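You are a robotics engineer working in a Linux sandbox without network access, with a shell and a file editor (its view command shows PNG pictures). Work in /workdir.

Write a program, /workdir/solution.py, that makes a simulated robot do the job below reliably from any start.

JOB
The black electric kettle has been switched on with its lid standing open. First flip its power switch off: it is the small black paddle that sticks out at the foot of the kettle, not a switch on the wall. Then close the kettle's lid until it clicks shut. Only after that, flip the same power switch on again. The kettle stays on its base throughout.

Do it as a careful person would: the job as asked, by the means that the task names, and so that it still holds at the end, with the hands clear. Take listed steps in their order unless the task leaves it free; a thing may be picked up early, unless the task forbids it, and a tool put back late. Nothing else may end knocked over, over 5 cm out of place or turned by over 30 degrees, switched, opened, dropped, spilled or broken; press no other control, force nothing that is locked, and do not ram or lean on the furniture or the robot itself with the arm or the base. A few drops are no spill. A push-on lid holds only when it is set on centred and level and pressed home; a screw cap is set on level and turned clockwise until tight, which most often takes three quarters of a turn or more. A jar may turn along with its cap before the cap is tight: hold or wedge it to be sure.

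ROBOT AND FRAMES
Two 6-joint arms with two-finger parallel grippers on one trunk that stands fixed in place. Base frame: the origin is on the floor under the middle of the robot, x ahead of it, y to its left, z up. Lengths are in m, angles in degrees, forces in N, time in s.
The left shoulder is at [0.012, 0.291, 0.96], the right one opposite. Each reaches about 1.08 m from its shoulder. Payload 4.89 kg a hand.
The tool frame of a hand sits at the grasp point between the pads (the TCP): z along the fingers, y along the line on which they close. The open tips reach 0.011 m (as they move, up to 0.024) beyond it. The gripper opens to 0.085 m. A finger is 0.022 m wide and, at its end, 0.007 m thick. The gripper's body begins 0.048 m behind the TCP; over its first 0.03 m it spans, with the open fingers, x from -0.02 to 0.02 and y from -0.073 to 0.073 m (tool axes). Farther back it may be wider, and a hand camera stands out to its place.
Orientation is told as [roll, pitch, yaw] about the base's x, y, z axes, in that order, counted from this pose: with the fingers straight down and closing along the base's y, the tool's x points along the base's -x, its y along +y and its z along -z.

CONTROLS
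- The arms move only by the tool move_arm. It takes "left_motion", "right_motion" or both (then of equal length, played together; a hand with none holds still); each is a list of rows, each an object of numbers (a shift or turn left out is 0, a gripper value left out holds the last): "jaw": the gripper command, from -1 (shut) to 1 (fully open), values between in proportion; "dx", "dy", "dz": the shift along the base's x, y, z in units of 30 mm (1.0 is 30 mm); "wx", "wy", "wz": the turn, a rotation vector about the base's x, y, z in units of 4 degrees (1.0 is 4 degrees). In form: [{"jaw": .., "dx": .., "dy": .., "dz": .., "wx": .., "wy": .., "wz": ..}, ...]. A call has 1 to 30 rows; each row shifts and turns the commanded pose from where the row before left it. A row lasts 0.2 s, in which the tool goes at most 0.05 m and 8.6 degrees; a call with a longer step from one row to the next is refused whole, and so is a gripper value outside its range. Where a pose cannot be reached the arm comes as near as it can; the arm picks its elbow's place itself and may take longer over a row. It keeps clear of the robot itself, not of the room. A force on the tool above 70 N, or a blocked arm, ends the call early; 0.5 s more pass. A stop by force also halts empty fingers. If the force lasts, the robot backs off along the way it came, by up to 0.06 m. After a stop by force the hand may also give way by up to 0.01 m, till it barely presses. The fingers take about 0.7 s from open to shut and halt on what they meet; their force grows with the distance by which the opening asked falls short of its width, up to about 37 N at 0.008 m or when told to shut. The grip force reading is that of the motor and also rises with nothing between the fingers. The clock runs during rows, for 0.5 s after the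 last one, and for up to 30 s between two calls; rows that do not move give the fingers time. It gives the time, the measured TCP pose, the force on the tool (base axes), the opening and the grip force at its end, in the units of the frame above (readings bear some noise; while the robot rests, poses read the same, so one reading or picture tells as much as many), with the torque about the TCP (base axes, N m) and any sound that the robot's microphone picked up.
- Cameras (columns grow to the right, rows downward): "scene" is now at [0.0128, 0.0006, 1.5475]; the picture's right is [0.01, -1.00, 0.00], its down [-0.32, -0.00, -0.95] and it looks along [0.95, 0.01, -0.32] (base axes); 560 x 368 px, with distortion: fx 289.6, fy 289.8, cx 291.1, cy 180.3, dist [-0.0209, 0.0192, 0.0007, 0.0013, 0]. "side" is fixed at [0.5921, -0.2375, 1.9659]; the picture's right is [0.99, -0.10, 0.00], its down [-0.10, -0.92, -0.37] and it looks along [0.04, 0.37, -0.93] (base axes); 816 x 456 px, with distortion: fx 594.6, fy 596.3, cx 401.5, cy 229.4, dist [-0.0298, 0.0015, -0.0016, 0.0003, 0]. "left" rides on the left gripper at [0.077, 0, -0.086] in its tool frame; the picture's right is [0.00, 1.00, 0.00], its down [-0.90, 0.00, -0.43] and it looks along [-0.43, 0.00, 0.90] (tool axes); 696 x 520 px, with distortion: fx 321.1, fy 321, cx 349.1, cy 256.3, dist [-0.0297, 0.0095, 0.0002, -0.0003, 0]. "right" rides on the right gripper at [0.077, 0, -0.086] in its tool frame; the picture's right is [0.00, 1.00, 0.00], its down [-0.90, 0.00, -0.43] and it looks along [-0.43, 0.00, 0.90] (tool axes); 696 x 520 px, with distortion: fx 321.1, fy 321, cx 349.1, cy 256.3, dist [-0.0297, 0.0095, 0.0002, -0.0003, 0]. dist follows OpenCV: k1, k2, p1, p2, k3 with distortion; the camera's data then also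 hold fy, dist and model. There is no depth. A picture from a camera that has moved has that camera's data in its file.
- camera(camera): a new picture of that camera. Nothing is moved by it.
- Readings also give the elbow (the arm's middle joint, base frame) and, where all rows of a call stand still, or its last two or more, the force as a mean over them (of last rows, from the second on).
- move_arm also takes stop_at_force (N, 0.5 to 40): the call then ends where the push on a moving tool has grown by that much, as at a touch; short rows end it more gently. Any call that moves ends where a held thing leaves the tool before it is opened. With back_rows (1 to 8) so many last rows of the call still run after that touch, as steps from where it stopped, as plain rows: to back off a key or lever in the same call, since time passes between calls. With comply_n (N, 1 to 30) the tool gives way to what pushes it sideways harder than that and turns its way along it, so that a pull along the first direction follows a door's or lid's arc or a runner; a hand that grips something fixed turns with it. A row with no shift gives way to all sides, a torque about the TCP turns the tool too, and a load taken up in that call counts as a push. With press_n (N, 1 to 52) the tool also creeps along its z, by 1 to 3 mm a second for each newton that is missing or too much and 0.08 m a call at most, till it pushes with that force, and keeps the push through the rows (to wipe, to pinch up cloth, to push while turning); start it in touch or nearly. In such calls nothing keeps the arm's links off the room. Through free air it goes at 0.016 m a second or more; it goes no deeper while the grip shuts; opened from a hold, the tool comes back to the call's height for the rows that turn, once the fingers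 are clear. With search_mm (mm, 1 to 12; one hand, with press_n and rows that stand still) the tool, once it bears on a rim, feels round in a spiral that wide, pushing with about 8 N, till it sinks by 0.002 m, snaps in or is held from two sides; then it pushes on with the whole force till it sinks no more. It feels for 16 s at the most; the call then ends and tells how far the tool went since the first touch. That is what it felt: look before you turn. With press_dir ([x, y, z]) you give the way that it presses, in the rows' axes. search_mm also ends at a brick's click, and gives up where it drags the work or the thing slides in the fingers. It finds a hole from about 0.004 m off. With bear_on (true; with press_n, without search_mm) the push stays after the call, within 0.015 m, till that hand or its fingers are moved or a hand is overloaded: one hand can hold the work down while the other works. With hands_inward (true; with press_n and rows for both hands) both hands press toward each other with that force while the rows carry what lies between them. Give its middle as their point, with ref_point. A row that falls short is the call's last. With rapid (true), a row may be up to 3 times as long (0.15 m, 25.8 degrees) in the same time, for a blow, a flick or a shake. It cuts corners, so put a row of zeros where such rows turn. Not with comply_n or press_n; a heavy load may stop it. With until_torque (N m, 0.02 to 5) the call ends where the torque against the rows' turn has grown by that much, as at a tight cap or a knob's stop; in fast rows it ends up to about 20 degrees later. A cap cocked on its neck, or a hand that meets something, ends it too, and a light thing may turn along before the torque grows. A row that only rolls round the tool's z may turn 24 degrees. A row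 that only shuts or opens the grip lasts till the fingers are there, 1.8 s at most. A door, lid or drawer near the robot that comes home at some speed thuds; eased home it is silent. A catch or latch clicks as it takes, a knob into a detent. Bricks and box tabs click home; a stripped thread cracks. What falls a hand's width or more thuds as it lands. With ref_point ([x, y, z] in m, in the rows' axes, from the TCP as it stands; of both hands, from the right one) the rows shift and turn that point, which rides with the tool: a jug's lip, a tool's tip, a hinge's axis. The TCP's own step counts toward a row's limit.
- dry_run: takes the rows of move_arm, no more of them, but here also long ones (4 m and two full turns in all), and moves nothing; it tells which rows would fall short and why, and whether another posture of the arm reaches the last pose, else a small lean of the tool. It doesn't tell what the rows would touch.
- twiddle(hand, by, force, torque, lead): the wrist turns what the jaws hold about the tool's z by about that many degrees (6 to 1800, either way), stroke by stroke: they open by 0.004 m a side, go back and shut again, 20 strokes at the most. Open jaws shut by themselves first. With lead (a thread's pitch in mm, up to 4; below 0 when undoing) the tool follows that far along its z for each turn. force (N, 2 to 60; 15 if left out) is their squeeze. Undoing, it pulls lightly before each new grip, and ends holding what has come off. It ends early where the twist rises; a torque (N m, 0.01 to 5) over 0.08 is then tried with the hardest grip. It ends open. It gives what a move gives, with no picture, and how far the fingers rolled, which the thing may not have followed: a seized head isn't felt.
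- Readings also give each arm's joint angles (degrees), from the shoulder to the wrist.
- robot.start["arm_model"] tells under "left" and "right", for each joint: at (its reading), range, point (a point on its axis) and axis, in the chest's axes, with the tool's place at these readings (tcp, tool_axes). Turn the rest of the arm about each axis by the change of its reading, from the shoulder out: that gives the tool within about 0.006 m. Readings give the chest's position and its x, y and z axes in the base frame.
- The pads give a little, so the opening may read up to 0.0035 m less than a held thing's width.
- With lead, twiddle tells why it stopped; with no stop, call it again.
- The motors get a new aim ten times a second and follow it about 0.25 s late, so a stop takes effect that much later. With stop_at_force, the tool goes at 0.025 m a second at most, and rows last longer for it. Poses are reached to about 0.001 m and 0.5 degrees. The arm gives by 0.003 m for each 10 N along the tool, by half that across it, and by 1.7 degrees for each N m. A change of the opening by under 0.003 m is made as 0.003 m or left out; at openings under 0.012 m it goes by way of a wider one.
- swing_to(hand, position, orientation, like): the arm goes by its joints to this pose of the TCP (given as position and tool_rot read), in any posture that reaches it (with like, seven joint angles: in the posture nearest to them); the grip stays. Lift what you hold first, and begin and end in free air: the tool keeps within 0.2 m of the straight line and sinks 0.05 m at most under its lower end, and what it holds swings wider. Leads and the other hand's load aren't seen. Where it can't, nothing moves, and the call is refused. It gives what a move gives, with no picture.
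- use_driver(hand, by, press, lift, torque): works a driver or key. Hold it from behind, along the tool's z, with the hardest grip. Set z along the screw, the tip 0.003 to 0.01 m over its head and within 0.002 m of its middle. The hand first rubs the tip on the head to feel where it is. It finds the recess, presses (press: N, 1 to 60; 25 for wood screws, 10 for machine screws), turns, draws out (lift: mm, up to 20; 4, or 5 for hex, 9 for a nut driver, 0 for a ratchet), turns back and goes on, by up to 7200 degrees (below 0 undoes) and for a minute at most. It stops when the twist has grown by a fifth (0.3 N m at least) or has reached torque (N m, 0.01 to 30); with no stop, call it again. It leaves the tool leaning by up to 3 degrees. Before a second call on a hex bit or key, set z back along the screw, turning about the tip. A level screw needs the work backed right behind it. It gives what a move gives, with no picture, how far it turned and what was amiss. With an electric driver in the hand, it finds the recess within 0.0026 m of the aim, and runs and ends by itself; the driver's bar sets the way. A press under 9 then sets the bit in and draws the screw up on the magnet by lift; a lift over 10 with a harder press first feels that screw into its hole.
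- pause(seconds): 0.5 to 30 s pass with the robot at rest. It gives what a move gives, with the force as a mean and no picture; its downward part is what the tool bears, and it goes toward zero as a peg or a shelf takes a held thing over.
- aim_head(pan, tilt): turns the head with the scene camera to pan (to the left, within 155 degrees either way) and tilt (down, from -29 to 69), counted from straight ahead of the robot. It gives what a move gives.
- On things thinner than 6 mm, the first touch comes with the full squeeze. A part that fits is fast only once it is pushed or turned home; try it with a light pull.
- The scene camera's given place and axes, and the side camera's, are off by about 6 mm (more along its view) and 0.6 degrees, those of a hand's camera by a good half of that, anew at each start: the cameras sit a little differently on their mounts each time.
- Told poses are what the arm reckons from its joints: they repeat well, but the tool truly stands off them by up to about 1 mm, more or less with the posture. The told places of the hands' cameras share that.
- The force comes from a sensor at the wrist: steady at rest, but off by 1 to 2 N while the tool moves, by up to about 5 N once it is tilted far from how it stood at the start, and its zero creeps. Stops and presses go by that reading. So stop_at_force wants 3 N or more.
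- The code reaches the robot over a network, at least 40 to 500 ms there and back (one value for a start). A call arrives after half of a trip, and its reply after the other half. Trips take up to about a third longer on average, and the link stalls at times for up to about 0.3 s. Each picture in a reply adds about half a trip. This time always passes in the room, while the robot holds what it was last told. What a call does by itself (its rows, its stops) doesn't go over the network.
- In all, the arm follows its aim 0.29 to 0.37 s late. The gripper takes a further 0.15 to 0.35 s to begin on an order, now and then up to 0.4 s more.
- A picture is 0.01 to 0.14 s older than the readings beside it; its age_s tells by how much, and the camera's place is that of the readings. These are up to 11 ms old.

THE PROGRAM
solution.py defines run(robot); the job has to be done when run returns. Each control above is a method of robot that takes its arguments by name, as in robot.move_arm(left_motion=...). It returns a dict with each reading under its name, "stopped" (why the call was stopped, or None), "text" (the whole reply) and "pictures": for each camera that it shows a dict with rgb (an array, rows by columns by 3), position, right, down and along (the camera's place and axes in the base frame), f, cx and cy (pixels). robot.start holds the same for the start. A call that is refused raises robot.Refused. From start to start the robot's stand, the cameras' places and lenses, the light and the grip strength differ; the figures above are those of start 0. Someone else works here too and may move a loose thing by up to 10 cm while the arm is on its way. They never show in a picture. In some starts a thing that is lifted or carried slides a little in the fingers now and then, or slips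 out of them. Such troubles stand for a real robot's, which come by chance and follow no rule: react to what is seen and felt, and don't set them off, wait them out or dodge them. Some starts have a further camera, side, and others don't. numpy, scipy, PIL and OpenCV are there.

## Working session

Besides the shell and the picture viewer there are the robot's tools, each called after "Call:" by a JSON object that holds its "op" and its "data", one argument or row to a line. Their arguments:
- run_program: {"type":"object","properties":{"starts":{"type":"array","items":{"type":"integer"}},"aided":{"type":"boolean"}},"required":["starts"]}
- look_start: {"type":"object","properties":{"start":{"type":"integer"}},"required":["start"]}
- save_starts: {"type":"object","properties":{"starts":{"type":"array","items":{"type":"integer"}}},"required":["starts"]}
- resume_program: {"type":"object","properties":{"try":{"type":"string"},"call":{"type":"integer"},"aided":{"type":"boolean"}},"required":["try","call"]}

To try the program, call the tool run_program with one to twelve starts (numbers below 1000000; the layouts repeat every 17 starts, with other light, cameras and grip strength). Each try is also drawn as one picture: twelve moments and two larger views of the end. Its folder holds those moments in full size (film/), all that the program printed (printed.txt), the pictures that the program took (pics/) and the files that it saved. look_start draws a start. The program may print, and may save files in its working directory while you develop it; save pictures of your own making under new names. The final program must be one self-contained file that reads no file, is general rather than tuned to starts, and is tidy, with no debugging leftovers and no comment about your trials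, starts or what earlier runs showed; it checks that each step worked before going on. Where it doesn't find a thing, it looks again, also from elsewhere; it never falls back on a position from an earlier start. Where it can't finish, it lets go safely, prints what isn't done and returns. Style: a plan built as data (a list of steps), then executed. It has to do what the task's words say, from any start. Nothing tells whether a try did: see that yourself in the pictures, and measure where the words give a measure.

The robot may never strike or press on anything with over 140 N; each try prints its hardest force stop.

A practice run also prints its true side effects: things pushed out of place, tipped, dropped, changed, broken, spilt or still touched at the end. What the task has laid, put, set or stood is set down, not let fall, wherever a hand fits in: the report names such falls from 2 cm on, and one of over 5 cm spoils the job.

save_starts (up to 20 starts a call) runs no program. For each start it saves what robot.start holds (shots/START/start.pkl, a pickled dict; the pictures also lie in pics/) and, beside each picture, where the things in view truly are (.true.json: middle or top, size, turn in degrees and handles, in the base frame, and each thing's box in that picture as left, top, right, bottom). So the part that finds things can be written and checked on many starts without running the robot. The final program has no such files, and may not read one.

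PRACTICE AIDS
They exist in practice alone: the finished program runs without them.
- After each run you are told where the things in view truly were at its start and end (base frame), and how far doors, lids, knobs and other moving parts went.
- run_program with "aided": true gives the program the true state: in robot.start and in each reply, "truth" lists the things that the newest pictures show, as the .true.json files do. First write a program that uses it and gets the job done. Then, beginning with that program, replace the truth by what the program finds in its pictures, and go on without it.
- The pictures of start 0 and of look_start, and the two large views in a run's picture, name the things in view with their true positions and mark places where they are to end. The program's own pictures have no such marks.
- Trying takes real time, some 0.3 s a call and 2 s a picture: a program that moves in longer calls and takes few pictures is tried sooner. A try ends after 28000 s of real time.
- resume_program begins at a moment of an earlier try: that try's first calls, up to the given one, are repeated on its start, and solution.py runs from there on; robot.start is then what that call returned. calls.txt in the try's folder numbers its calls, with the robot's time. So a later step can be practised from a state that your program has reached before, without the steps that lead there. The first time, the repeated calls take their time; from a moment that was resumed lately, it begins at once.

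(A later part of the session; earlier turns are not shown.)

View /workdir/pics/m1.png

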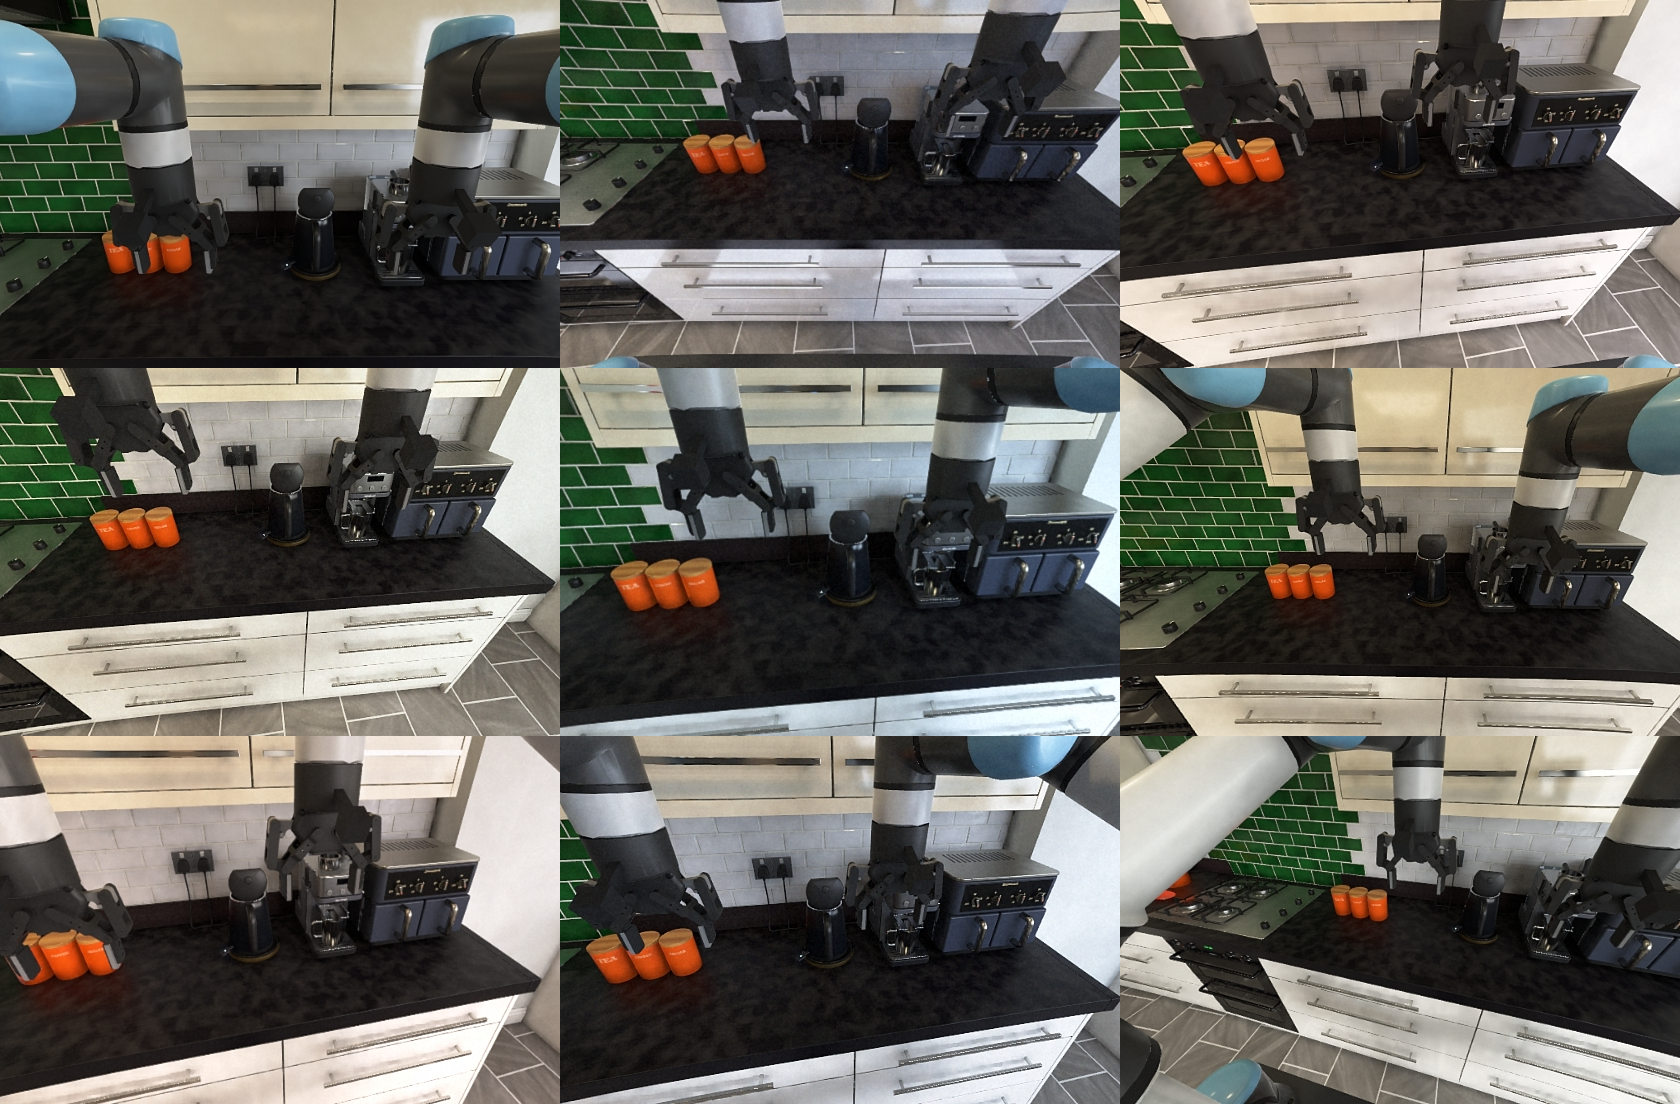

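```bash
cd /workdir; python3 - <<'E'
import json,pickle,glob,os
for i in sorted(int(x) for x in os.listdir('shots')):
    t=json.load(open(f'shots/{i}/pics/000_scene.true.json'))
    s=pickle.load(open(f'shots/{i}/start.pkl','rb'))
    th={x['name']:x for x in t['things']}
    print(i,i%17,th['kettle switch']['pivot'],th['kettle switch']['axis'],th['kettle lid']['pivot'],th['kettle lid']['now'], s['head pan, tilt'], s['left_position'],s['right_position'],list(s['pictures']), [ (p['f'],p['rgb'].shape[:2]) for p in s['pictures'].values()][:3])
E
```

```text
0 0 [0.873, -0.009, 0.949] [-0.87, -0.5, -0.01] [0.845, -0.073, 1.125] 81.9 [0.3, 18.9] [0.3494, 0.1686, 1.3128] [0.3441, -0.1789, 1.3129] ['scene', 'right', 'left', 'side'] [(289.6, (368, 560)), (321.1, (520, 696)), (321.1, (520, 696))]
1 1 [0.773, -0.009, 0.949] [-0.87, -0.5, -0.01] [0.745, -0.073, 1.125] 81.9 [0.0, 40.5] [0.3657, 0.1313, 1.3136] [0.3367, -0.194, 1.3429] ['scene', 'right', 'left', 'side'] [(232.5, (368, 560)), (321.1, (520, 696)), (321.1, (520, 696))]
2 2 [0.823, -0.009, 0.949] [-0.87, -0.5, -0.01] [0.795, -0.073, 1.125] 81.9 [-6.7, 38.9] [0.3553, 0.1561, 1.3126] [0.3649, -0.1314, 1.3426] ['scene', 'right', 'left', 'side'] [(261.4, (368, 560)), (321.1, (520, 696)), (321.1, (520, 696))]
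3 3 [0.873, -0.009, 0.949] [-0.87, -0.5, -0.01] [0.845, -0.073, 1.125] 81.9 [-4.8, 37.1] [0.3563, 0.1535, 1.3748] [0.3498, -0.168, 1.3368] ['scene', 'right', 'left', 'side'] [(252.7, (368, 560)), (321.1, (520, 696)), (321.1, (520, 696))]
4 4 [0.773, -0.009, 0.949] [-0.87, -0.5, -0.01] [0.745, -0.073, 1.125] 81.9 [-5.8, 29.6] [0.369, 0.1199, 1.3645] [0.3454, -0.1763, 1.3127] ['scene', 'right', 'left', 'side'] [(283.3, (368, 560)), (321.1, (520, 696)), (321.1, (520, 696))]
5 5 [0.823, -0.009, 0.949] [-0.87, -0.5, -0.01] [0.795, -0.073, 1.125] 81.9 [1.2, 25.3] [0.3671, 0.1253, 1.3717] [0.3378, -0.1908, 1.3125] ['scene', 'right', 'left', 'side'] [(219.8, (368, 560)), (321.1, (520, 696)), (321.1, (520, 696))]
6 6 [0.873, -0.009, 0.949] [-0.87, -0.5, -0.01] [0.845, -0.073, 1.125] 81.9 [-12.6, 30.3] [0.347, 0.1741, 1.3123] [0.3618, -0.1414, 1.3742] ['scene', 'right', 'left', 'side'] [(290.3, (368, 560)), (321.1, (520, 696)), (321.1, (520, 696))]
7 7 [0.773, -0.009, 0.949] [-0.87, -0.5, -0.01] [0.745, -0.073, 1.125] 81.9 [-9.5, 30.1] [0.3486, 0.171, 1.3137] [0.3569, -0.1501, 1.3131] ['scene', 'right', 'left', 'side'] [(260.0, (368, 560)), (321.1, (520, 696)), (321.1, (520, 696))]
8 8 [0.823, -0.009, 0.949] [-0.87, -0.5, -0.01] [0.795, -0.073, 1.125] 81.9 [15.0, 34.1] [0.3719, 0.1124, 1.3504] [0.3416, -0.1844, 1.3128] ['scene', 'right', 'left', 'side'] [(213.3, (368, 560)), (321.1, (520, 696)), (321.1, (520, 696))]
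9 9 [0.873, -0.009, 0.949] [-0.87, -0.5, -0.01] [0.845, -0.073, 1.125] 81.9 [-2.3, 21.8] [0.3476, 0.1728, 1.3132] [0.3509, -0.1657, 1.312] ['scene', 'right', 'left', 'side'] [(270.0, (368, 560)), (321.1, (520, 696)), (321.1, (520, 696))]
10 10 [0.773, -0.009, 0.949] [-0.87, -0.5, -0.01] [0.745, -0.073, 1.125] 81.9 [4.8, 25.2] [0.3697, 0.1182, 1.3635] [0.3382, -0.1903, 1.3587] ['scene', 'right', 'left', 'side'] [(279.2, (368, 560)), (321.1, (520, 696)), (321.1, (520, 696))]
11 11 [0.823, -0.009, 0.949] [-0.87, -0.5, -0.01] [0.795, -0.073, 1.125] 81.9 [10.1, 37.4] [0.3589, 0.1476, 1.3129] [0.3412, -0.1852, 1.3126] ['scene', 'right', 'left', 'side'] [(276.8, (368, 560)), (321.1, (520, 696)), (321.1, (520, 696))]
12 12 [0.873, -0.009, 0.949] [-0.87, -0.5, -0.01] [0.845, -0.073, 1.125] 81.9 [-2.0, 29.5] [0.3705, 0.1154, 1.3129] [0.3481, -0.1718, 1.3706] ['scene', 'right', 'left', 'side'] [(232.1, (368, 560)), (321.1, (520, 696)), (321.1, (520, 696))]
13 13 [0.773, -0.009, 0.949] [-0.87, -0.5, -0.01] [0.745, -0.073, 1.125] 81.9 [-12.7, 32.7] [0.3622, 0.1386, 1.312] [0.3572, -0.1508, 1.3458] ['scene', 'right', 'left', 'side'] [(273.5, (368, 560)), (321.1, (520, 696)), (321.1, (520, 696))]
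14 14 [0.823, -0.009, 0.949] [-0.87, -0.5, -0.01] [0.795, -0.073, 1.125] 81.9 [11.8, 31.4] [0.3667, 0.1279, 1.3122] [0.3529, -0.162, 1.371] ['scene', 'right', 'left', 'side'] [(305.0, (368, 560)), (321.1, (520, 696)), (321.1, (520, 696))]
15 15 [0.823, -0.009, 0.949] [-0.87, -0.5, -0.01] [0.795, -0.073, 1.125] 81.9 [-5.1, 23.7] [0.3498, 0.1679, 1.3634] [0.3622, -0.1372, 1.313] ['scene', 'right', 'left', 'side'] [(235.1, (368, 560)), (321.1, (520, 696)), (321.1, (520, 696))]
16 16 [0.823, -0.009, 0.949] [-0.87, -0.5, -0.01] [0.795, -0.073, 1.125] 81.9 [-12.7, 38.4] [0.3726, 0.1073, 1.3436] [0.3487, -0.1694, 1.3734] ['scene', 'right', 'left', 'side'] [(283.3, (368, 560)), (321.1, (520, 696)), (321.1, (520, 696))]
17 0 [0.873, -0.009, 0.949] [-0.87, -0.5, -0.01] [0.845, -0.073, 1.125] 81.9 [5.6, 32.7] [0.3591, 0.1471, 1.3533] [0.3423, -0.1829, 1.3124] ['scene', 'right', 'left', 'side'] [(305.2, (368, 560)), (321.1, (520, 696)), (321.1, (520, 696))]
18 1 [0.773, -0.009, 0.949] [-0.87, -0.5, -0.01] [0.745, -0.073, 1.125] 81.9 [-6.8, 24.4] [0.3685, 0.1217, 1.3125] [0.3629, -0.138, 1.3125] ['scene', 'right', 'left', 'side'] [(247.5, (368, 560)), (321.1, (520, 696)), (321.1, (520, 696))]
19 2 [0.823, -0.009, 0.949] [-0.87, -0.5, -0.01] [0.795, -0.073, 1.125] 81.9 [-8.7, 36.6] [0.3701, 0.1158, 1.3668] [0.3402, -0.1861, 1.3136] ['scene', 'right', 'left', 'side'] [(267.9, (368, 560)), (321.1, (520, 696)), (321.1, (520, 696))]
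20 3 [0.873, -0.009, 0.949] [-0.87, -0.5, -0.01] [0.845, -0.073, 1.125] 81.9 [6.5, 29.5] [0.36, 0.1445, 1.3131] [0.3461, -0.1758, 1.3125] ['scene', 'right', 'left', 'side'] [(271.9, (368, 560)), (321.1, (520, 696)), (321.1, (520, 696))]
100 15 [0.823, -0.009, 0.949] [-0.87, -0.5, -0.01] [0.795, -0.073, 1.125] 81.9 [-16.3, 24.3] [0.3643, 0.134, 1.3367] [0.3623, -0.1386, 1.3125] ['scene', 'right', 'left', 'side'] [(235.6, (368, 560)), (321.1, (520, 696)), (321.1, (520, 696))]
101 16 [0.823, -0.009, 0.949] [-0.87, -0.5, -0.01] [0.795, -0.073, 1.125] 81.9 [2.3, 37.9] [0.3656, 0.1294, 1.3124] [0.3359, -0.1944, 1.3681] ['scene', 'right', 'left', 'side'] [(269.0, (368, 560)), (321.1, (520, 696)), (321.1, (520, 696))]
102 0 [0.873, -0.009, 0.949] [-0.87, -0.5, -0.01] [0.845, -0.073, 1.125] 81.9 [-21.4, 21.0] [0.3614, 0.141, 1.3432] [0.3407, -0.1863, 1.3729] ['scene', 'right', 'left', 'side'] [(244.3, (368, 560)), (321.1, (520, 696)), (321.1, (520, 696))]
103 1 [0.773, -0.009, 0.949] [-0.87, -0.5, -0.01] [0.745, -0.073, 1.125] 81.9 [-14.1, 22.7] [0.347, 0.175, 1.353] [0.3582, -0.1508, 1.3725] ['scene', 'right', 'left', 'side'] [(274.1, (368, 560)), (321.1, (520, 696)), (321.1, (520, 696))]
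1000 14 [0.823, -0.009, 0.949] [-0.87, -0.5, -0.01] [0.795, -0.073, 1.125] 81.9 [-8.5, 35.6] [0.3673, 0.1246, 1.3126] [0.3367, -0.1931, 1.3614] ['scene', 'right', 'left', 'side'] [(295.5, (368, 560)), (321.1, (520, 696)), (321.1, (520, 696))]
1001 15 [0.823, -0.009, 0.949] [-0.87, -0.5, -0.01] [0.795, -0.073, 1.125] 81.9 [-8.4, 25.1] [0.3695, 0.1197, 1.312] [0.346, -0.1766, 1.3694] ['scene', 'right', 'left', 'side'] [(245.1, (368, 560)), (321.1, (520, 696)), (321.1, (520, 696))]
5002 4 [0.773, -0.009, 0.949] [-0.87, -0.5, -0.01] [0.745, -0.073, 1.125] 81.9 [-8.0, 40.4] [0.3731, 0.1057, 1.3596] [0.3427, -0.1817, 1.3568] ['scene', 'right', 'left', 'side'] [(226.7, (368, 560)), (321.1, (520, 696)), (321.1, (520, 696))]
5003 5 [0.823, -0.009, 0.949] [-0.87, -0.5, -0.01] [0.795, -0.073, 1.125] 81.9 [-19.6, 34.7] [0.3736, 0.1039, 1.3129] [0.3544, -0.1584, 1.3121] ['scene', 'right', 'left', 'side'] [(263.2, (368, 560)), (321.1, (520, 696)), (321.1, (520, 696))]
77777 2 [0.823, -0.009, 0.949] [-0.87, -0.5, -0.01] [0.795, -0.073, 1.125] 81.9 [-9.7, 26.2] [0.3597, 0.147, 1.3126] [0.3578, -0.1491, 1.3126] ['scene', 'right', 'left', 'side'] [(266.7, (368, 560)), (321.1, (520, 696)), (321.1, (520, 696))]
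123456 2 [0.823, -0.009, 0.949] [-0.87, -0.5, -0.01] [0.795, -0.073, 1.125] 81.9 [8.5, 24.4] [0.3556, 0.1558, 1.3491] [0.3465, -0.1747, 1.3126] ['scene', 'right', 'left', 'side'] [(224.8, (368, 560)), (321.1, (520, 696)), (321.1, (520, 696))]
234567 1 [0.773, -0.009, 0.949] [-0.87, -0.5, -0.01] [0.745, -0.073, 1.125] 81.9 [-8.1, 28.6] [0.366, 0.1299, 1.3129] [0.363, -0.1366, 1.3122] ['scene', 'right', 'left', 'side'] [(283.3, (368, 560)), (321.1, (520, 696)), (321.1, (520, 696))]
345678 0 [0.873, -0.009, 0.949] [-0.87, -0.5, -0.01] [0.845, -0.073, 1.125] 81.9 [10.4, 22.2] [0.3466, 0.1746, 1.3427] [0.3397, -0.1883, 1.3466] ['scene', 'right', 'left', 'side'] [(227.2, (368, 560)), (321.1, (520, 696)), (321.1, (520, 696))]
456789 16 [0.823, -0.009, 0.949] [-0.87, -0.5, -0.01] [0.795, -0.073, 1.125] 81.9 [-18.6, 35.2] [0.3702, 0.1167, 1.3128] [0.3428, -0.1821, 1.3127] ['scene', 'right', 'left', 'side'] [(265.4, (368, 560)), (321.1, (520, 696)), (321.1, (520, 696))]
567890 5 [0.823, -0.009, 0.949] [-0.87, -0.5, -0.01] [0.795, -0.073, 1.125] 81.9 [-5.1, 32.8] [0.3674, 0.1246, 1.3565] [0.3504, -0.1666, 1.3126] ['scene', 'right', 'left', 'side'] [(277.8, (368, 560)), (321.1, (520, 696)), (321.1, (520, 696))]
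678901 6 [0.873, -0.009, 0.949] [-0.87, -0.5, -0.01] [0.845, -0.073, 1.125] 81.9 [-4.0, 19.4] [0.3571, 0.1515, 1.3702] [0.3425, -0.1831, 1.3683] ['scene', 'right', 'left', 'side'] [(304.2, (368, 560)), (321.1, (520, 696)), (321.1, (520, 696))]
999999 8 [0.823, -0.009, 0.949] [-0.87, -0.5, -0.01] [0.795, -0.073, 1.125] 81.9 [6.6, 18.8] [0.3475, 0.1716, 1.333] [0.3359, -0.194, 1.3635] ['scene', 'right', 'left', 'side'] [(232.1, (368, 560)), (321.1, (520, 696)), (321.1, (520, 696))]
```

```bash
mkdir -p /workdir/dev; cd /workdir; cat > dev/kin.py <<'E'
import numpy as np, pickle
from scipy.spatial.transform import Rotation as Rot
from scipy.optimize import least_squares
S=pickle.load(open('/workdir/shots/0/start.pkl','rb'))
R0=np.diag([-1.,1,-1])
def fk(hand,q,S=S,full=False):
    m=S['arm_model'][hand]; c=np.array(S['chest position'])
    R=np.eye(3); t=np.zeros(3); pts=[]
    for i in range(7):
        a=np.array(m['axis'][i]); p=np.array(m['point'][i])
        pts.append(R@p+t+c)
        if not a.any(): continue
        r=Rot.from_rotvec(a/np.linalg.norm(a)*np.radians(q[i]-m['at'][i])).as_matrix()
        t=R@(p-r@p)+t; R=R@r
    P=R@np.array(m['tcp'])+t+c; A=R@np.array(m['tool_axes']).T
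    return (P,A,pts) if full else (P,A)
def ik(hand,P,A,q0,S=S):
    m=S['arm_model'][hand]; idx=[0,1,3,4,5,6]
    rg=np.array(m['range'])[idx]
    def f(x):
        q=np.zeros(7); q[idx]=x; p,a=fk(hand,q,S)
        return np.r_[(p-P)*10,Rot.from_matrix(a@A.T).as_rotvec()]
    r=least_squares(f,np.clip(np.array(q0,float)[idx],rg[:,0]+.01,rg[:,1]-.01),bounds=(rg[:,0],rg[:,1]))
    q=np.zeros(7); q[idx]=r.x
    return q,np.linalg.norm(r.fun)
def frame(az,down,roll):
    """fingers point to azimuth az, down below horizontal; roll 0: camera above"""
    az,down,roll=np.radians([az,down,roll])
    z=np.array([np.cos(az)*np.cos(down),np.sin(az)*np.cos(down),-np.sin(down)])
    x=np.array([np.cos(az)*np.sin(down),np.sin(az)*np.sin(down),np.cos(down)])
    y=np.cross(z,x)
    x,y=x*np.cos(roll)+y*np.sin(roll),y*np.cos(roll)-x*np.sin(roll)
    return np.c_[x,y,z]
def allik(hand,P,A,n=40):
    rg=np.array(S['arm_model'][hand]['range']); rs=np.random.RandomState(0); out=[]
    for k in range(n):
        q,e=ik(hand,np.array(P),A,rs.uniform(rg[:,0],rg[:,1]))
        if e<1e-4 and not any(np.abs(q-o).max()<1 for o in out): out.append(q)
    return out
if __name__=='__main__':
    np.set_printoptions(precision=3,suppress=True,linewidth=200)
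    print(fk('left',S['left_joint angles']))
    for name,P,A in [('sw cam up',[0.85,0.03,0.94],frame(-60,30,0)),('sw cam dn',[0.85,0.03,0.94],frame(-60,45,180)),('sw cam side',[0.85,0.03,0.94],frame(-60,45,90)),('sw cam side',[0.85,0.03,0.94],frame(-60,45,-90)),('sw cam up',[0.85,0.03,0.94],frame(-30,45,0)),('lid',[0.92,-0.07,1.14],frame(0,30,0)),('lid',[0.92,-0.07,1.14],frame(0,30,180))]:
        print(name)
        for q in allik('left',P,A):
            print('  ',q.round(0),*[p for p in fk('left',q,full=True)[2][3:]])
E
python3 dev/kin.py
python3 - <<'E'
from PIL import Image
W=Image.new('RGB',(816*2,456*3))
for k,i in enumerate([1,2,3,4,5,6]): 
    im=Image.open(f'shots/{i}/pics/000_side.png'); print(im.size, open(f'shots/{i}/pics/000_side.json').read()[:60]); W.paste(im,((k%2)*816,(k//2)*456))
W.save('pics/m2.png')
E
```

```text
(array([0.349, 0.169, 1.313]), array([[-1.   , -0.   ,  0.002],
       [-0.   ,  1.   , -0.   ],
       [-0.002, -0.   , -1.   ]]))
sw cam up
   [  6.  50.   0.  78. 174.  46. 146.] [0.384 0.378 1.233] [0.689 0.345 0.989] [0.676 0.219 0.989] [0.788 0.137 1.011]
   [-152.  -93.    0.   34.  246.  118.  -18.] [0.439 0.229 0.941] [0.736 0.073 1.144] [0.795 0.185 1.144] [0.788 0.137 1.011]
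   [  6.  64.   0.  28. -42. -46. -34.] [0.439 0.372 1.147] [0.828 0.33  1.132] [0.815 0.204 1.132] [0.788 0.137 1.011]
sw cam dn
   [  9.  46.   0.  73. 152.  56. -42.] [0.363 0.367 1.253] [0.699 0.316 1.058] [0.68  0.191 1.058] [0.8   0.117 1.041]
sw cam side
   [  9.  46.   0.  73. 152.  56.  48.] [0.363 0.367 1.253] [0.699 0.317 1.058] [0.681 0.191 1.058] [0.8   0.117 1.041]
sw cam side
   [   9.   46.    0.   74.  152.   56. -132.] [0.363 0.367 1.254] [0.699 0.316 1.058] [0.68  0.191 1.058] [0.8   0.117 1.04 ]
sw cam up
   [ 14.  45.   0.  79. 168.  79. 169.] [0.349 0.338 1.261] [0.664 0.257 1.042] [0.632 0.134 1.042] [0.763 0.08  1.04 ]
   [-144.  -85.    0.   24.  254.   86.    4.] [0.406 0.175 0.995] [ 0.684 -0.029  1.182] [0.759 0.074 1.182] [0.763 0.08  1.04 ]
   [ 14.  63.   0.  23. -50. -79. -11.] [0.425 0.318 1.154] [0.803 0.221 1.181] [0.772 0.098 1.181] [0.763 0.08  1.04 ]
lid
   [  28.   57.    0.   35.  149.  114. -165.] [0.373 0.249 1.191] [0.721 0.068 1.177] [ 0.662 -0.045  1.177] [ 0.797 -0.07   1.211]
   [-134.  -91.    0.   38.   77.  -51. -152.] [0.358 0.117 0.95 ] [ 0.574 -0.111  1.184] [ 0.666 -0.023  1.184] [ 0.797 -0.07   1.211]
lid
   [ 28.  57.   0.  35. 149. 114.  15.] [0.373 0.249 1.191] [0.721 0.068 1.177] [ 0.662 -0.045  1.177] [ 0.797 -0.07   1.211]
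   [-134.  -91.    0.   38.   77.  -51.   28.] [0.358 0.117 0.95 ] [ 0.574 -0.111  1.184] [ 0.666 -0.023  1.184] [ 0.797 -0.07   1.211]
(816, 456) {"position": [0.4234, 0.192, 1.9176], "right": [-0.7519, -0.
(816, 456) {"position": [0.4335, 0.0312, 1.9631], "right": [-0.1991, -0
(816, 456) {"position": [0.5814, 0.0267, 2.0067], "right": [-0.6534, 0.
(816, 456) {"position": [0.4701, -0.0523, 1.9545], "right": [0.3082, -0
(816, 456) {"position": [0.5247, -0.3348, 1.917], "right": [0.9808, -0.
(816, 456) {"position": [0.5706, 0.183, 1.9851], "right": [-0.9943, -0.
```

View /workdir/pics/m2.png

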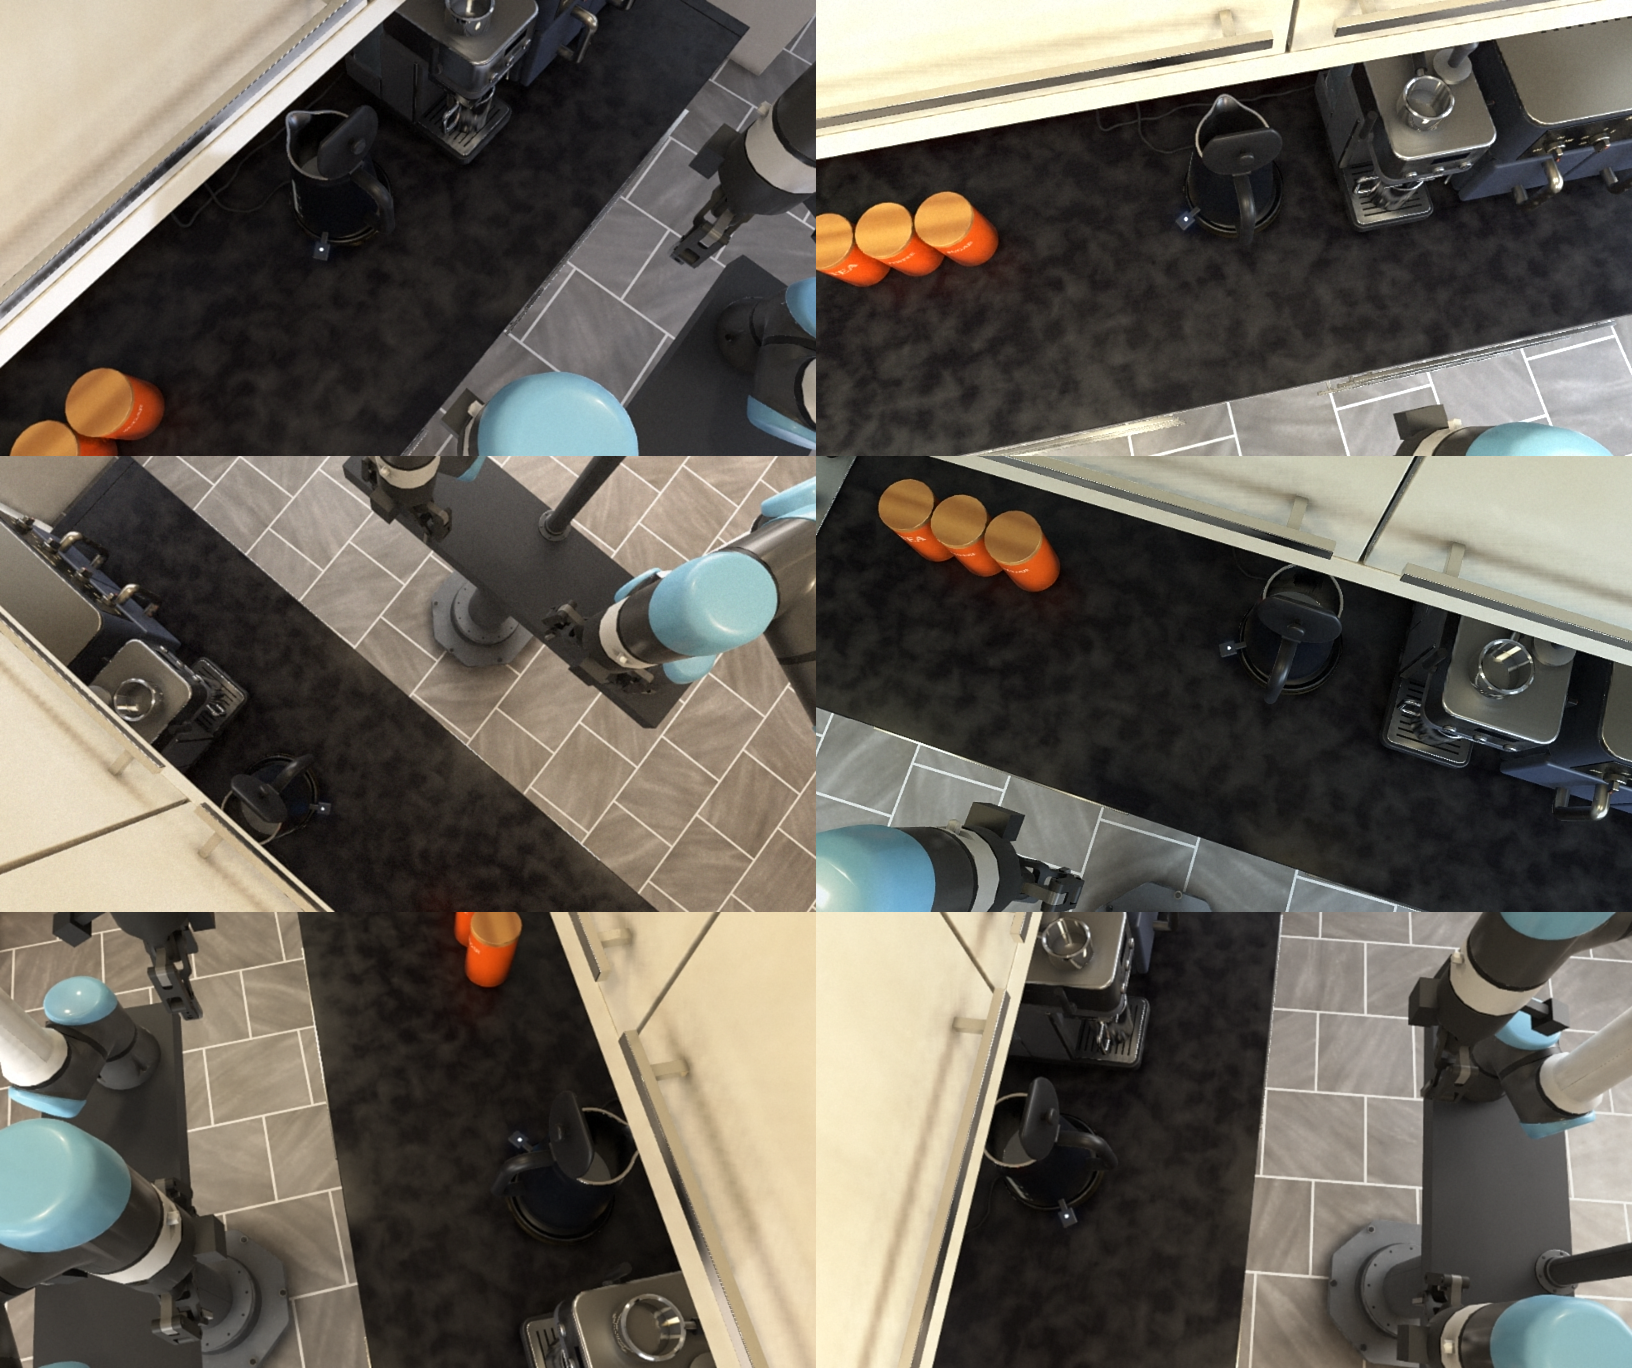

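```bash
cd /workdir; cat > dev/geo.py <<'E'
import numpy as np, cv2, json, pickle
def loadcam(path):
    c=json.load(open(path.replace('.png','.json')))
    c={k:(np.array(v) if isinstance(v,list) else v) for k,v in c.items()}
    c['rgb']=cv2.imread(path)[:,:,::-1].copy(); return c
def KR(c):
    return np.array([[c['f'],0,c['cx']],[0,c['fy'],c['cy']],[0,0,1]]),np.array([c['right'],c['down'],c['along']])
def ray(c,uv):
    K,R=KR(c); n=cv2.undistortPoints(np.array(uv,float).reshape(-1,1,2),K,np.array(c['dist'],float)).reshape(-1,2)
    d=np.c_[n,np.ones(len(n))]@R; return d/np.linalg.norm(d,axis=1,keepdims=True)
def proj(c,P):
    K,R=KR(c); q=(np.array(P,float).reshape(-1,3)-c['position'])@R.T
    return cv2.projectPoints(q,np.zeros(3),np.zeros(3),K,np.array(c['dist'],float))[0].reshape(-1,2)
def tri(obs):
    A=np.zeros((3,3));b=np.zeros(3)
    for c,uv in obs:
        d=ray(c,uv)[0];M=np.eye(3)-np.outer(d,d);A+=M;b+=M@c['position']
    P=np.linalg.solve(A,b); return P,[np.linalg.norm(proj(c,P)[0]-uv).round(1) for c,uv in obs]
def onplane(c,uv,ax,val):
    d=ray(c,uv); return c['position']+d*((val-c['position'][ax])/d[:,ax])[:,None]
E
cd dev; python3 - <<'E'
from geo import *
from kin import *
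np.set_printoptions(precision=3,suppress=True,linewidth=200)
sc=loadcam('../shots/0/pics/000_scene.png'); sd=loadcam('../shots/0/pics/000_side.png'); lf=loadcam('../shots/0/pics/000_left.png')
for z in (1.38,1.40,1.42,1.44):
    print(z,onplane(sc,[[300,130]],2,z),onplane(sd,[[665,455],[548,60]],2,z))
for z in (0.89,0.9,0.91):
    print(z,onplane(sc,[[300,358]],2,z),onplane(sd,[[362,455],[330,20]],2,z),onplane(lf,[[350,268]],2,z))
print('can',onplane(sd,[[526,78]],2,1.03),onplane(sc,[[175,238]],2,1.03))
print('espresso', onplane(sc,[[375,281]],2,.9), onplane(sc,[[366,180]],1,-0.27))
E
```

```text
1.38 [[ 1.063 -0.026  1.38 ]] [[ 0.837 -0.254  1.38 ]
 [ 0.814  0.195  1.38 ]]
1.4 [[ 0.938 -0.022  1.4  ]] [[ 0.829 -0.253  1.4  ]
 [ 0.806  0.181  1.4  ]]
1.42 [[ 0.812 -0.019  1.42 ]] [[ 0.82  -0.253  1.42 ]
 [ 0.799  0.166  1.42 ]]
1.44 [[ 0.687 -0.016  1.44 ]] [[ 0.812 -0.252  1.44 ]
 [ 0.791  0.151  1.44 ]]
0.89 [[ 0.554 -0.018  0.89 ]] [[ 0.527 -0.212  0.89 ]
 [ 0.527  0.717  0.89 ]] [[0.537 0.17  0.89 ]]
0.9 [[ 0.546 -0.018  0.9  ]] [[ 0.528 -0.212  0.9  ]
 [ 0.528  0.708  0.9  ]] [[0.532 0.17  0.9  ]]
0.91 [[ 0.538 -0.018  0.91 ]] [[ 0.528 -0.212  0.91 ]
 [ 0.529  0.699  0.91 ]] [[0.527 0.17  0.91 ]]
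can [[0.897 0.417 1.03 ]] [[0.899 0.412 1.03 ]]
espresso [[ 0.84  -0.282  0.9  ]] [[ 1.025 -0.27   1.202]]
```

```bash
cd /workdir; cat > dev/mv.py <<'E'
import numpy as np, pickle
from scipy.spatial.transform import Rotation as Rot
R0=np.diag([-1.,1,-1])
def frame(az,down,roll):
    az,down,roll=np.radians([az,down,roll])
    z=np.array([np.cos(az)*np.cos(down),np.sin(az)*np.cos(down),-np.sin(down)])
    x=np.array([np.cos(az)*np.sin(down),np.sin(az)*np.sin(down),np.cos(down)])
    y=np.cross(z,x)
    x,y=x*np.cos(roll)+y*np.sin(roll),y*np.cos(roll)-x*np.sin(roll)
    return np.c_[x,y,z]
CAM=np.array([.077,0,-.086]); LOOK=np.array([-.43,0,.903])
def view(target,dist,A):
    return np.array(target)-A@LOOK*dist-A@CAM
class Arm:
    def __init__(s,robot,hand): s.r=robot; s.h=hand; s.last=robot.start
    def pose(s): return np.array(s.last[s.h+'_position']),Rot.from_euler('xyz',s.last[s.h+'_tool_rot'],degrees=True).as_matrix()@R0
    def rows(s,P,A,jaw=None,step=.04,turn=8):
        p,a=s.pose(); d=np.array(P)-p; w=np.degrees(Rot.from_matrix((a if A is None else A)@a.T).as_rotvec())
        n=int(max(1,np.ceil(np.linalg.norm(d)/step),np.ceil(np.linalg.norm(w)/turn)))
        row=dict(zip(['dx','dy','dz','wx','wy','wz'],map(float,np.r_[d/n/.03,w/n/4])))
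        if jaw is not None: row['jaw']=jaw
        return [row]*n
    def go(s,P,A=None,jaw=None,step=.04,turn=8,**kw):
        rows=s.rows(P,A,jaw,step,turn)
        for i in range(0,len(rows),30):
            s.last=s.r.move_arm(**{s.h+'_motion':rows[i:i+30]},**kw)
            if s.last['stopped']: break
        l=s.last; h=s.h
        print('go',np.round(P,4),'->',l[h+'_position'],l[h+'_tool_rot'],'F',l[h+'_force'],'q',l[h+'_joint angles'],'w',l[h+'_width'],l['stopped'],list(l.get('pictures',{})),[t for t in l['text'].split('\n') if 'sound' in t or 'hear' in t])
        return l
E
cat > dev/ex1.py <<'E'
def run(robot):
    L=Arm(robot,'left')
    r=robot.aim_head(pan=-5,tilt=30); print(r['text']); print(r.keys())
    r=robot.camera(camera='scene'); print(r['text']); print(r.keys())
    C=np.array([.91,-.074,1.03]); SW=np.array([.854,.024,.94])
    for tgt,d,A in VIEWS(C,SW):
        P=view(tgt,d,A)
        print(robot.dry_run(left_motion=L.rows(P,A)[:30])['text'])
        r=L.go(P,A)
        if r['stopped']: return
        if 'left' not in r['pictures']: robot.camera(camera='left')
    print(r['text'])
def VIEWS(C,SW):
    return [(C,.45,frame(-15,55,180)),(C,.38,frame(-20,40,180)),(C,.36,frame(-55,45,180)),(C,.36,frame(-80,40,180)),(SW,.2,frame(-60,65,180)),(SW,.2,frame(-20,65,180)),(SW,.22,frame(-10,25,90)),(SW,.22,frame(-50,25,90))]
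E
cd dev; python3 - <<'E'
from kin import *
from mv import *
exec(open('ex1.py').read())
np.set_printoptions(precision=3,suppress=True,linewidth=200)
q=S['left_joint angles']
for tgt,d,A in VIEWS(np.array([.91,-.074,1.03]),np.array([.854,.024,.94])):
    P=view(tgt,d,A); q,e=ik('left',P,A,q); print(P,q.round(0),round(e,3),*fk('left',q,full=True)[2][3:],P+A@CAM)
E
```

```text
[ 0.64  -0.002  1.226] [ 28.  14.   0.  77. 125.  97.  10.] 0.0 [0.145 0.367 1.373] [0.492 0.185 1.367] [0.433 0.073 1.367] [0.562 0.019 1.342] [0.532 0.027 1.252]
[0.673 0.012 1.129] [ 24.  16.   0.  98. 164.  93.   3.] 0.0 [0.166 0.365 1.368] [0.492 0.218 1.208] [0.44  0.102 1.208] [0.57 0.05 1.22] [0.564 0.052 1.125]
[0.781 0.11  1.144] [  3.  23.   0.  80. 135.  56. -42.] 0.0 [0.225 0.403 1.352] [0.606 0.381 1.263] [0.598 0.255 1.263] [0.724 0.192 1.245] [0.715 0.204 1.15 ]
[0.87  0.156 1.124] [ -4.  41.   0.  51.  99.  40. -81.] 0.0 [0.339 0.432 1.281] [0.73  0.458 1.267] [0.738 0.331 1.267] [0.851 0.263 1.215] [0.849 0.269 1.12 ]
[0.83  0.066 1.022] [ 10.  40.   0.  61. 117.  71. -47.] 0.0 [0.328 0.365 1.286] [0.707 0.296 1.213] [0.684 0.171 1.213] [0.8   0.118 1.151] [0.777 0.158 1.067]
[0.809 0.04  1.022] [ 17.  37.   0.  68. 130.  89.  -2.] 0.0 [0.302 0.337 1.299] [0.664 0.224 1.199] [0.626 0.102 1.199] [0.752 0.061 1.151] [0.709 0.077 1.067]
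[0.75  0.024 0.988] [ 24.  39.   0.  98. 202. 103.  96.] 0.0 [0.304 0.304 1.288] [0.546 0.196 1.   ] [0.495 0.08  1.   ] [0.624 0.047 1.048] [ 0.66  -0.038  1.024]
[0.775 0.091 0.988] [  3.  38.   0. 100. 193.  48.  65.] 0.0 [0.319 0.401 1.297] [0.583 0.389 1.008] [0.577 0.262 1.008] [0.692 0.19  1.048] [0.666 0.101 1.024]
```

```bash
cd /workdir; cat dev/mv.py dev/ex1.py > solution.py
```

```text
(no output)
```

Call:
{"op": "run_program", "data": {
  "starts": [0],
  "aided": true
}}

```text
start 0: the program ran to its end; ended at 18 s after 26 calls; force stops 0; side effects: none; picture: runs/004_start0/film.png
truly, at the start (base frame, m): kettle switch middle [0.854, 0.024, 0.94], turned to 14.0 degrees (shut 0.0, open 14.0); kettle lid middle [0.853, -0.074, 1.183], turned to 81.9 degrees (shut 0.0, open 82.0)
truly, at the end (base frame, m): kettle switch middle [0.854, 0.024, 0.94], turned to 14.0 degrees (shut 0.0, open 14.0); kettle lid middle [0.853, -0.074, 1.183], turned to 81.9 degrees (shut 0.0, open 82.0); electric kettle middle [0.877, -0.073, 1.024], turned 180.0 degrees; kettle base middle [0.905, -0.078, 0.921], turned 90.0 degrees; kettle cord middle [1.07, 0.051, 0.974]; espresso machine cord middle [1.098, -0.017, 0.949]; orange canister middle [0.9, 0.418, 0.971], turned -76.0 degrees; wooden canister lid middle [0.9, 0.418, 1.034], turned -90.0 degrees; pan top drawer middle [0.769, 0.391, 0.744], slid to 0.0 (shut 0.0, open 0.445); kettle plug middle [1.12, 0.072, 1.166], turned -90.0 degrees; espresso machine plug middle [1.12, 0.146, 1.166], turned -90.0 degrees; brew head clamp lever middle [0.855, -0.263, 1.182], turned to 0.0 degrees (shut 0.0, open 80.0); steel frothing jug middle [0.836, -0.333, 0.993], turned -90.0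 degrees; orange canister middle [0.9, 0.517, 0.971], turned -76.0 degrees; wooden canister lid middle [0.9, 0.517, 1.034], turned -90.0 degrees
truly, parts that move: kettle switch turns from 0 (shut) to 14 (open) degrees: 14 at the start, 14 to 14 on the way, 14 at the end; kettle lid turns from 0 (shut) to 82 (open) degrees: 81.9 at the start, 81.9 to 81.9 on the way, 81.9 at the end; brew head clamp lever turns from 0 (shut) to 80 (open) degrees: 0 at the start, 0 to 0 on the way, 0 at the end; brew head seal slides from 0 (shut) to 12 (open) mm: 0 at the start, 0 to 0 on the way, 0 at the end; espresso machine power button slides from 0 (shut) to 3 (open) mm: -0 at the start, -0 to -0 on the way, -0 at the end; espresso machine single shot button slides from 0 (shut) to 3 (open) mm: -0 at the start, -0 to -0 on the way, -0 at the end; espresso machine double shot button slides from 0 (shut) to 3 (open) mm: -0 at the start, -0 to -0 on the way, -0 at the end; kettle socket switch turns from 0 (shut) to 14 (open) degrees: 14 at the start, 14 to 14 on the way, 14 at the end
 'right_tool_rot', 'right_force', 'right_torque', 'right_width', 'right_finger_force', 'right_joint angles', 'right_elbow', 'chest position', 'chest axes', 'head pan, tilt', 'truth', 'pictures'])
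taken
dict_keys(['stopped', 'text', 'taken', 'truth', 'pictures'])
every row is in reach
go [ 0.6403 -0.0017  1.2256] -> [0.6397, -0.0012, 1.2252] [0.4, -34.9, -15.1] F [-0.9, -0.2, 0.4] q [27.8, 13.6, 0.0, 77.1, 124.9, 97.6, 10.5] w 0.0851 None [] []
every row is in reach
go [0.6727 0.0124 1.1291] -> [0.6728, 0.0117, 1.1294] [-0.5, -50.1, -19.8] F [-0.1, -1.0, -0.1] q [24.1, 16.2, 0.0, 97.9, 164.1, 92.7, 2.7] w 0.0851 None [] []
every row is in reach
go [0.7815 0.1095 1.144 ] -> [0.7812, 0.1104, 1.1443] [0.0, -45.1, -55.0] F [-1.1, -0.8, -0.1] q [3.2, 22.8, 0.0, 80.4, 135.0, 56.2, -41.9] w 0.0851 None [] []
every row is in reach
go [0.8695 0.1556 1.1241] -> [0.87, 0.1558, 1.1235] [0.0, -49.9, -79.8] F [-1.4, -0.8, 0.1] q [-3.8, 41.0, 0.0, 51.1, 99.5, 40.5, -80.2] w 0.0851 None [] []
every row is in reach
go [0.8299 0.0657 1.0219] -> [0.8304, 0.0667, 1.0219] [0.1, -25.3, -60.3] F [-0.6, 0.1, -0.3] q [10.1, 40.0, 0.0, 60.9, 117.8, 71.0, -47.3] w 0.0851 None [] []
every row is in reach
go [0.8088 0.0405 1.0219] -> [0.8087, 0.0395, 1.0221] [-0.4, -24.9, -19.7] F [-0.5, -0.6, -0.4] q [17.3, 37.1, 0.0, 67.5, 129.5, 88.6, -2.1] w 0.0851 None [] []
every row is in reach
go [0.7504 0.0244 0.9876] -> [0.7495, 0.0238, 0.9865] [-65.0, -0.1, 79.9] F [-0.3, -0.3, 0.0] q [24.0, 39.5, 0.0, 98.0, 201.8, 102.6, 95.9] w 0.0851 None [] []
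every row is in reach
go [0.7749 0.0909 0.9876] -> [0.7752, 0.0905, 0.9873] [-65.0, 0.1, 40.0] F [-1.5, -1.4, 0.1] q [2.7, 37.7, 0.0, 99.8, 193.0, 48.1, 65.5] w 0.0851 None [] []
clock: 17.9
left_position: [0.7752, 0.0905, 0.9873]
left_tool_rot: [-65.0, 0.1, 40.0]
left_force: [-1.5, -1.4, 0.1]
left_torque: [0.09, -0.04, 0.31]
left_width: 0.0851
left_finger_force: 0.0
left_joint angles: [2.7, 37.7, 0.0, 99.8, 193.0, 48.1, 65.5]
left_elbow: [0.319, 0.4012, 1.2961]
right_position: [0.344, -0.1789, 1.313]
right_tool_rot: [0.0, -0.1, 0.0]
right_force: [0.2, -0.5, -0.4]
right_torque: [0.08, 0.03, -0.01]
right_width: 0.0851
right_finger_force: 0.0
right_joint angles: [19.2, -13.6, 0.0, 76.0, 62.5, 90.0, 19.2]
right_elbow: [-0.0368, -0.4461, 1.3731]
left joints allow a turn about the tool's z of: [240.0, -110.0]
chest position: [0.0, -0.0001, 0.9602]
chest axes: [[1.0, 0.0001, 0.0001], [-0.0001, 1.0, 0.0], [-0.0001, 0.0, 1.0]]
head pan, tilt: [-5.0, 29.9]
```

```bash
cd /workdir; ls runs/004_start0 runs/004_start0/pics runs/004_start0/film; cat runs/004_start0/calls.txt | cut -c1-150 | head -12; cat > dev/mont.py <<'E'
import sys,cv2,numpy as np
def mont(files,out,cols=2,gamma=1.,crop=None,scale=1):
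    ims=[]
    for f in files:
        im=cv2.imread(f) if isinstance(f,str) else f
        if crop: im=im[crop[1]:crop[3],crop[0]:crop[2]]
        im=(255*(im/255.)**gamma).astype(np.uint8)
        if scale!=1: im=cv2.resize(im,None,fx=scale,fy=scale,interpolation=cv2.INTER_CUBIC if scale>1 else cv2.INTER_AREA)
        ims.append(im)
    h=max(i.shape[0] for i in ims); w=max(i.shape[1] for i in ims)
    W=np.zeros((h*((len(ims)+cols-1)//cols),w*cols,3),np.uint8)
    for k,i in enumerate(ims): W[(k//cols)*h:(k//cols)*h+i.shape[0],(k%cols)*w:(k%cols)*w+i.shape[1]]=i
    cv2.imwrite(out,W)
if __name__=='__main__':
    mont(sys.argv[5:],sys.argv[1],int(sys.argv[2]),float(sys.argv[3]),None,float(sys.argv[4]))
E
f=($(ls runs/004_start0/pics/*left.png)); echo ${f[@]}; python3 dev/mont.py pics/m3.png 2 0.6 1 ${f[@]: -8:4};  python3 dev/mont.py pics/m4.png 2 0.6 1 ${f[@]: -4}
```

```text
runs/004_start0:
calls.txt
film
film.png
pics
printed.txt
solution.py

runs/004_start0/film:
00_0s.png
01_0s.png
02_1s.png
03_1s.png
04_7s.png
05_7s.png
06_13s.png
07_13s.png
08_18s.png
09_18s.png
10_18s.png
11_18s.png

runs/004_start0/pics:
000_left.json
000_left.png
000_right.json
000_right.png
000_scene.json
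000_scene.png
000_side.json
000_side.png
002_scene.json
002_scene.png
005_left.json
005_left.png
008_left.json
008_left.png
012_left.json
012_left.png
015_left.json
015_left.png
018_left.json
018_left.png
022_left.json
022_left.png
025_left.json
025_left.png
029_left.json
029_left.png
1 1.2 s aim_head
2 1.3 s camera
3 1.4 s dry_run
4 3.9 s move_arm
5 4.0 s camera
6 4.1 s dry_run
7 5.3 s move_arm
8 5.4 s camera
9 5.5 s dry_run
10 7.3 s move_arm
11 7.4 s camera
12 7.5 s dry_run
runs/004_start0/pics/000_left.png runs/004_start0/pics/005_left.png runs/004_start0/pics/008_left.png runs/004_start0/pics/012_left.png runs/004_start0/pics/015_left.png runs/004_start0/pics/018_left.png runs/004_start0/pics/022_left.png runs/004_start0/pics/025_left.png runs/004_start0/pics/029_left.png
```

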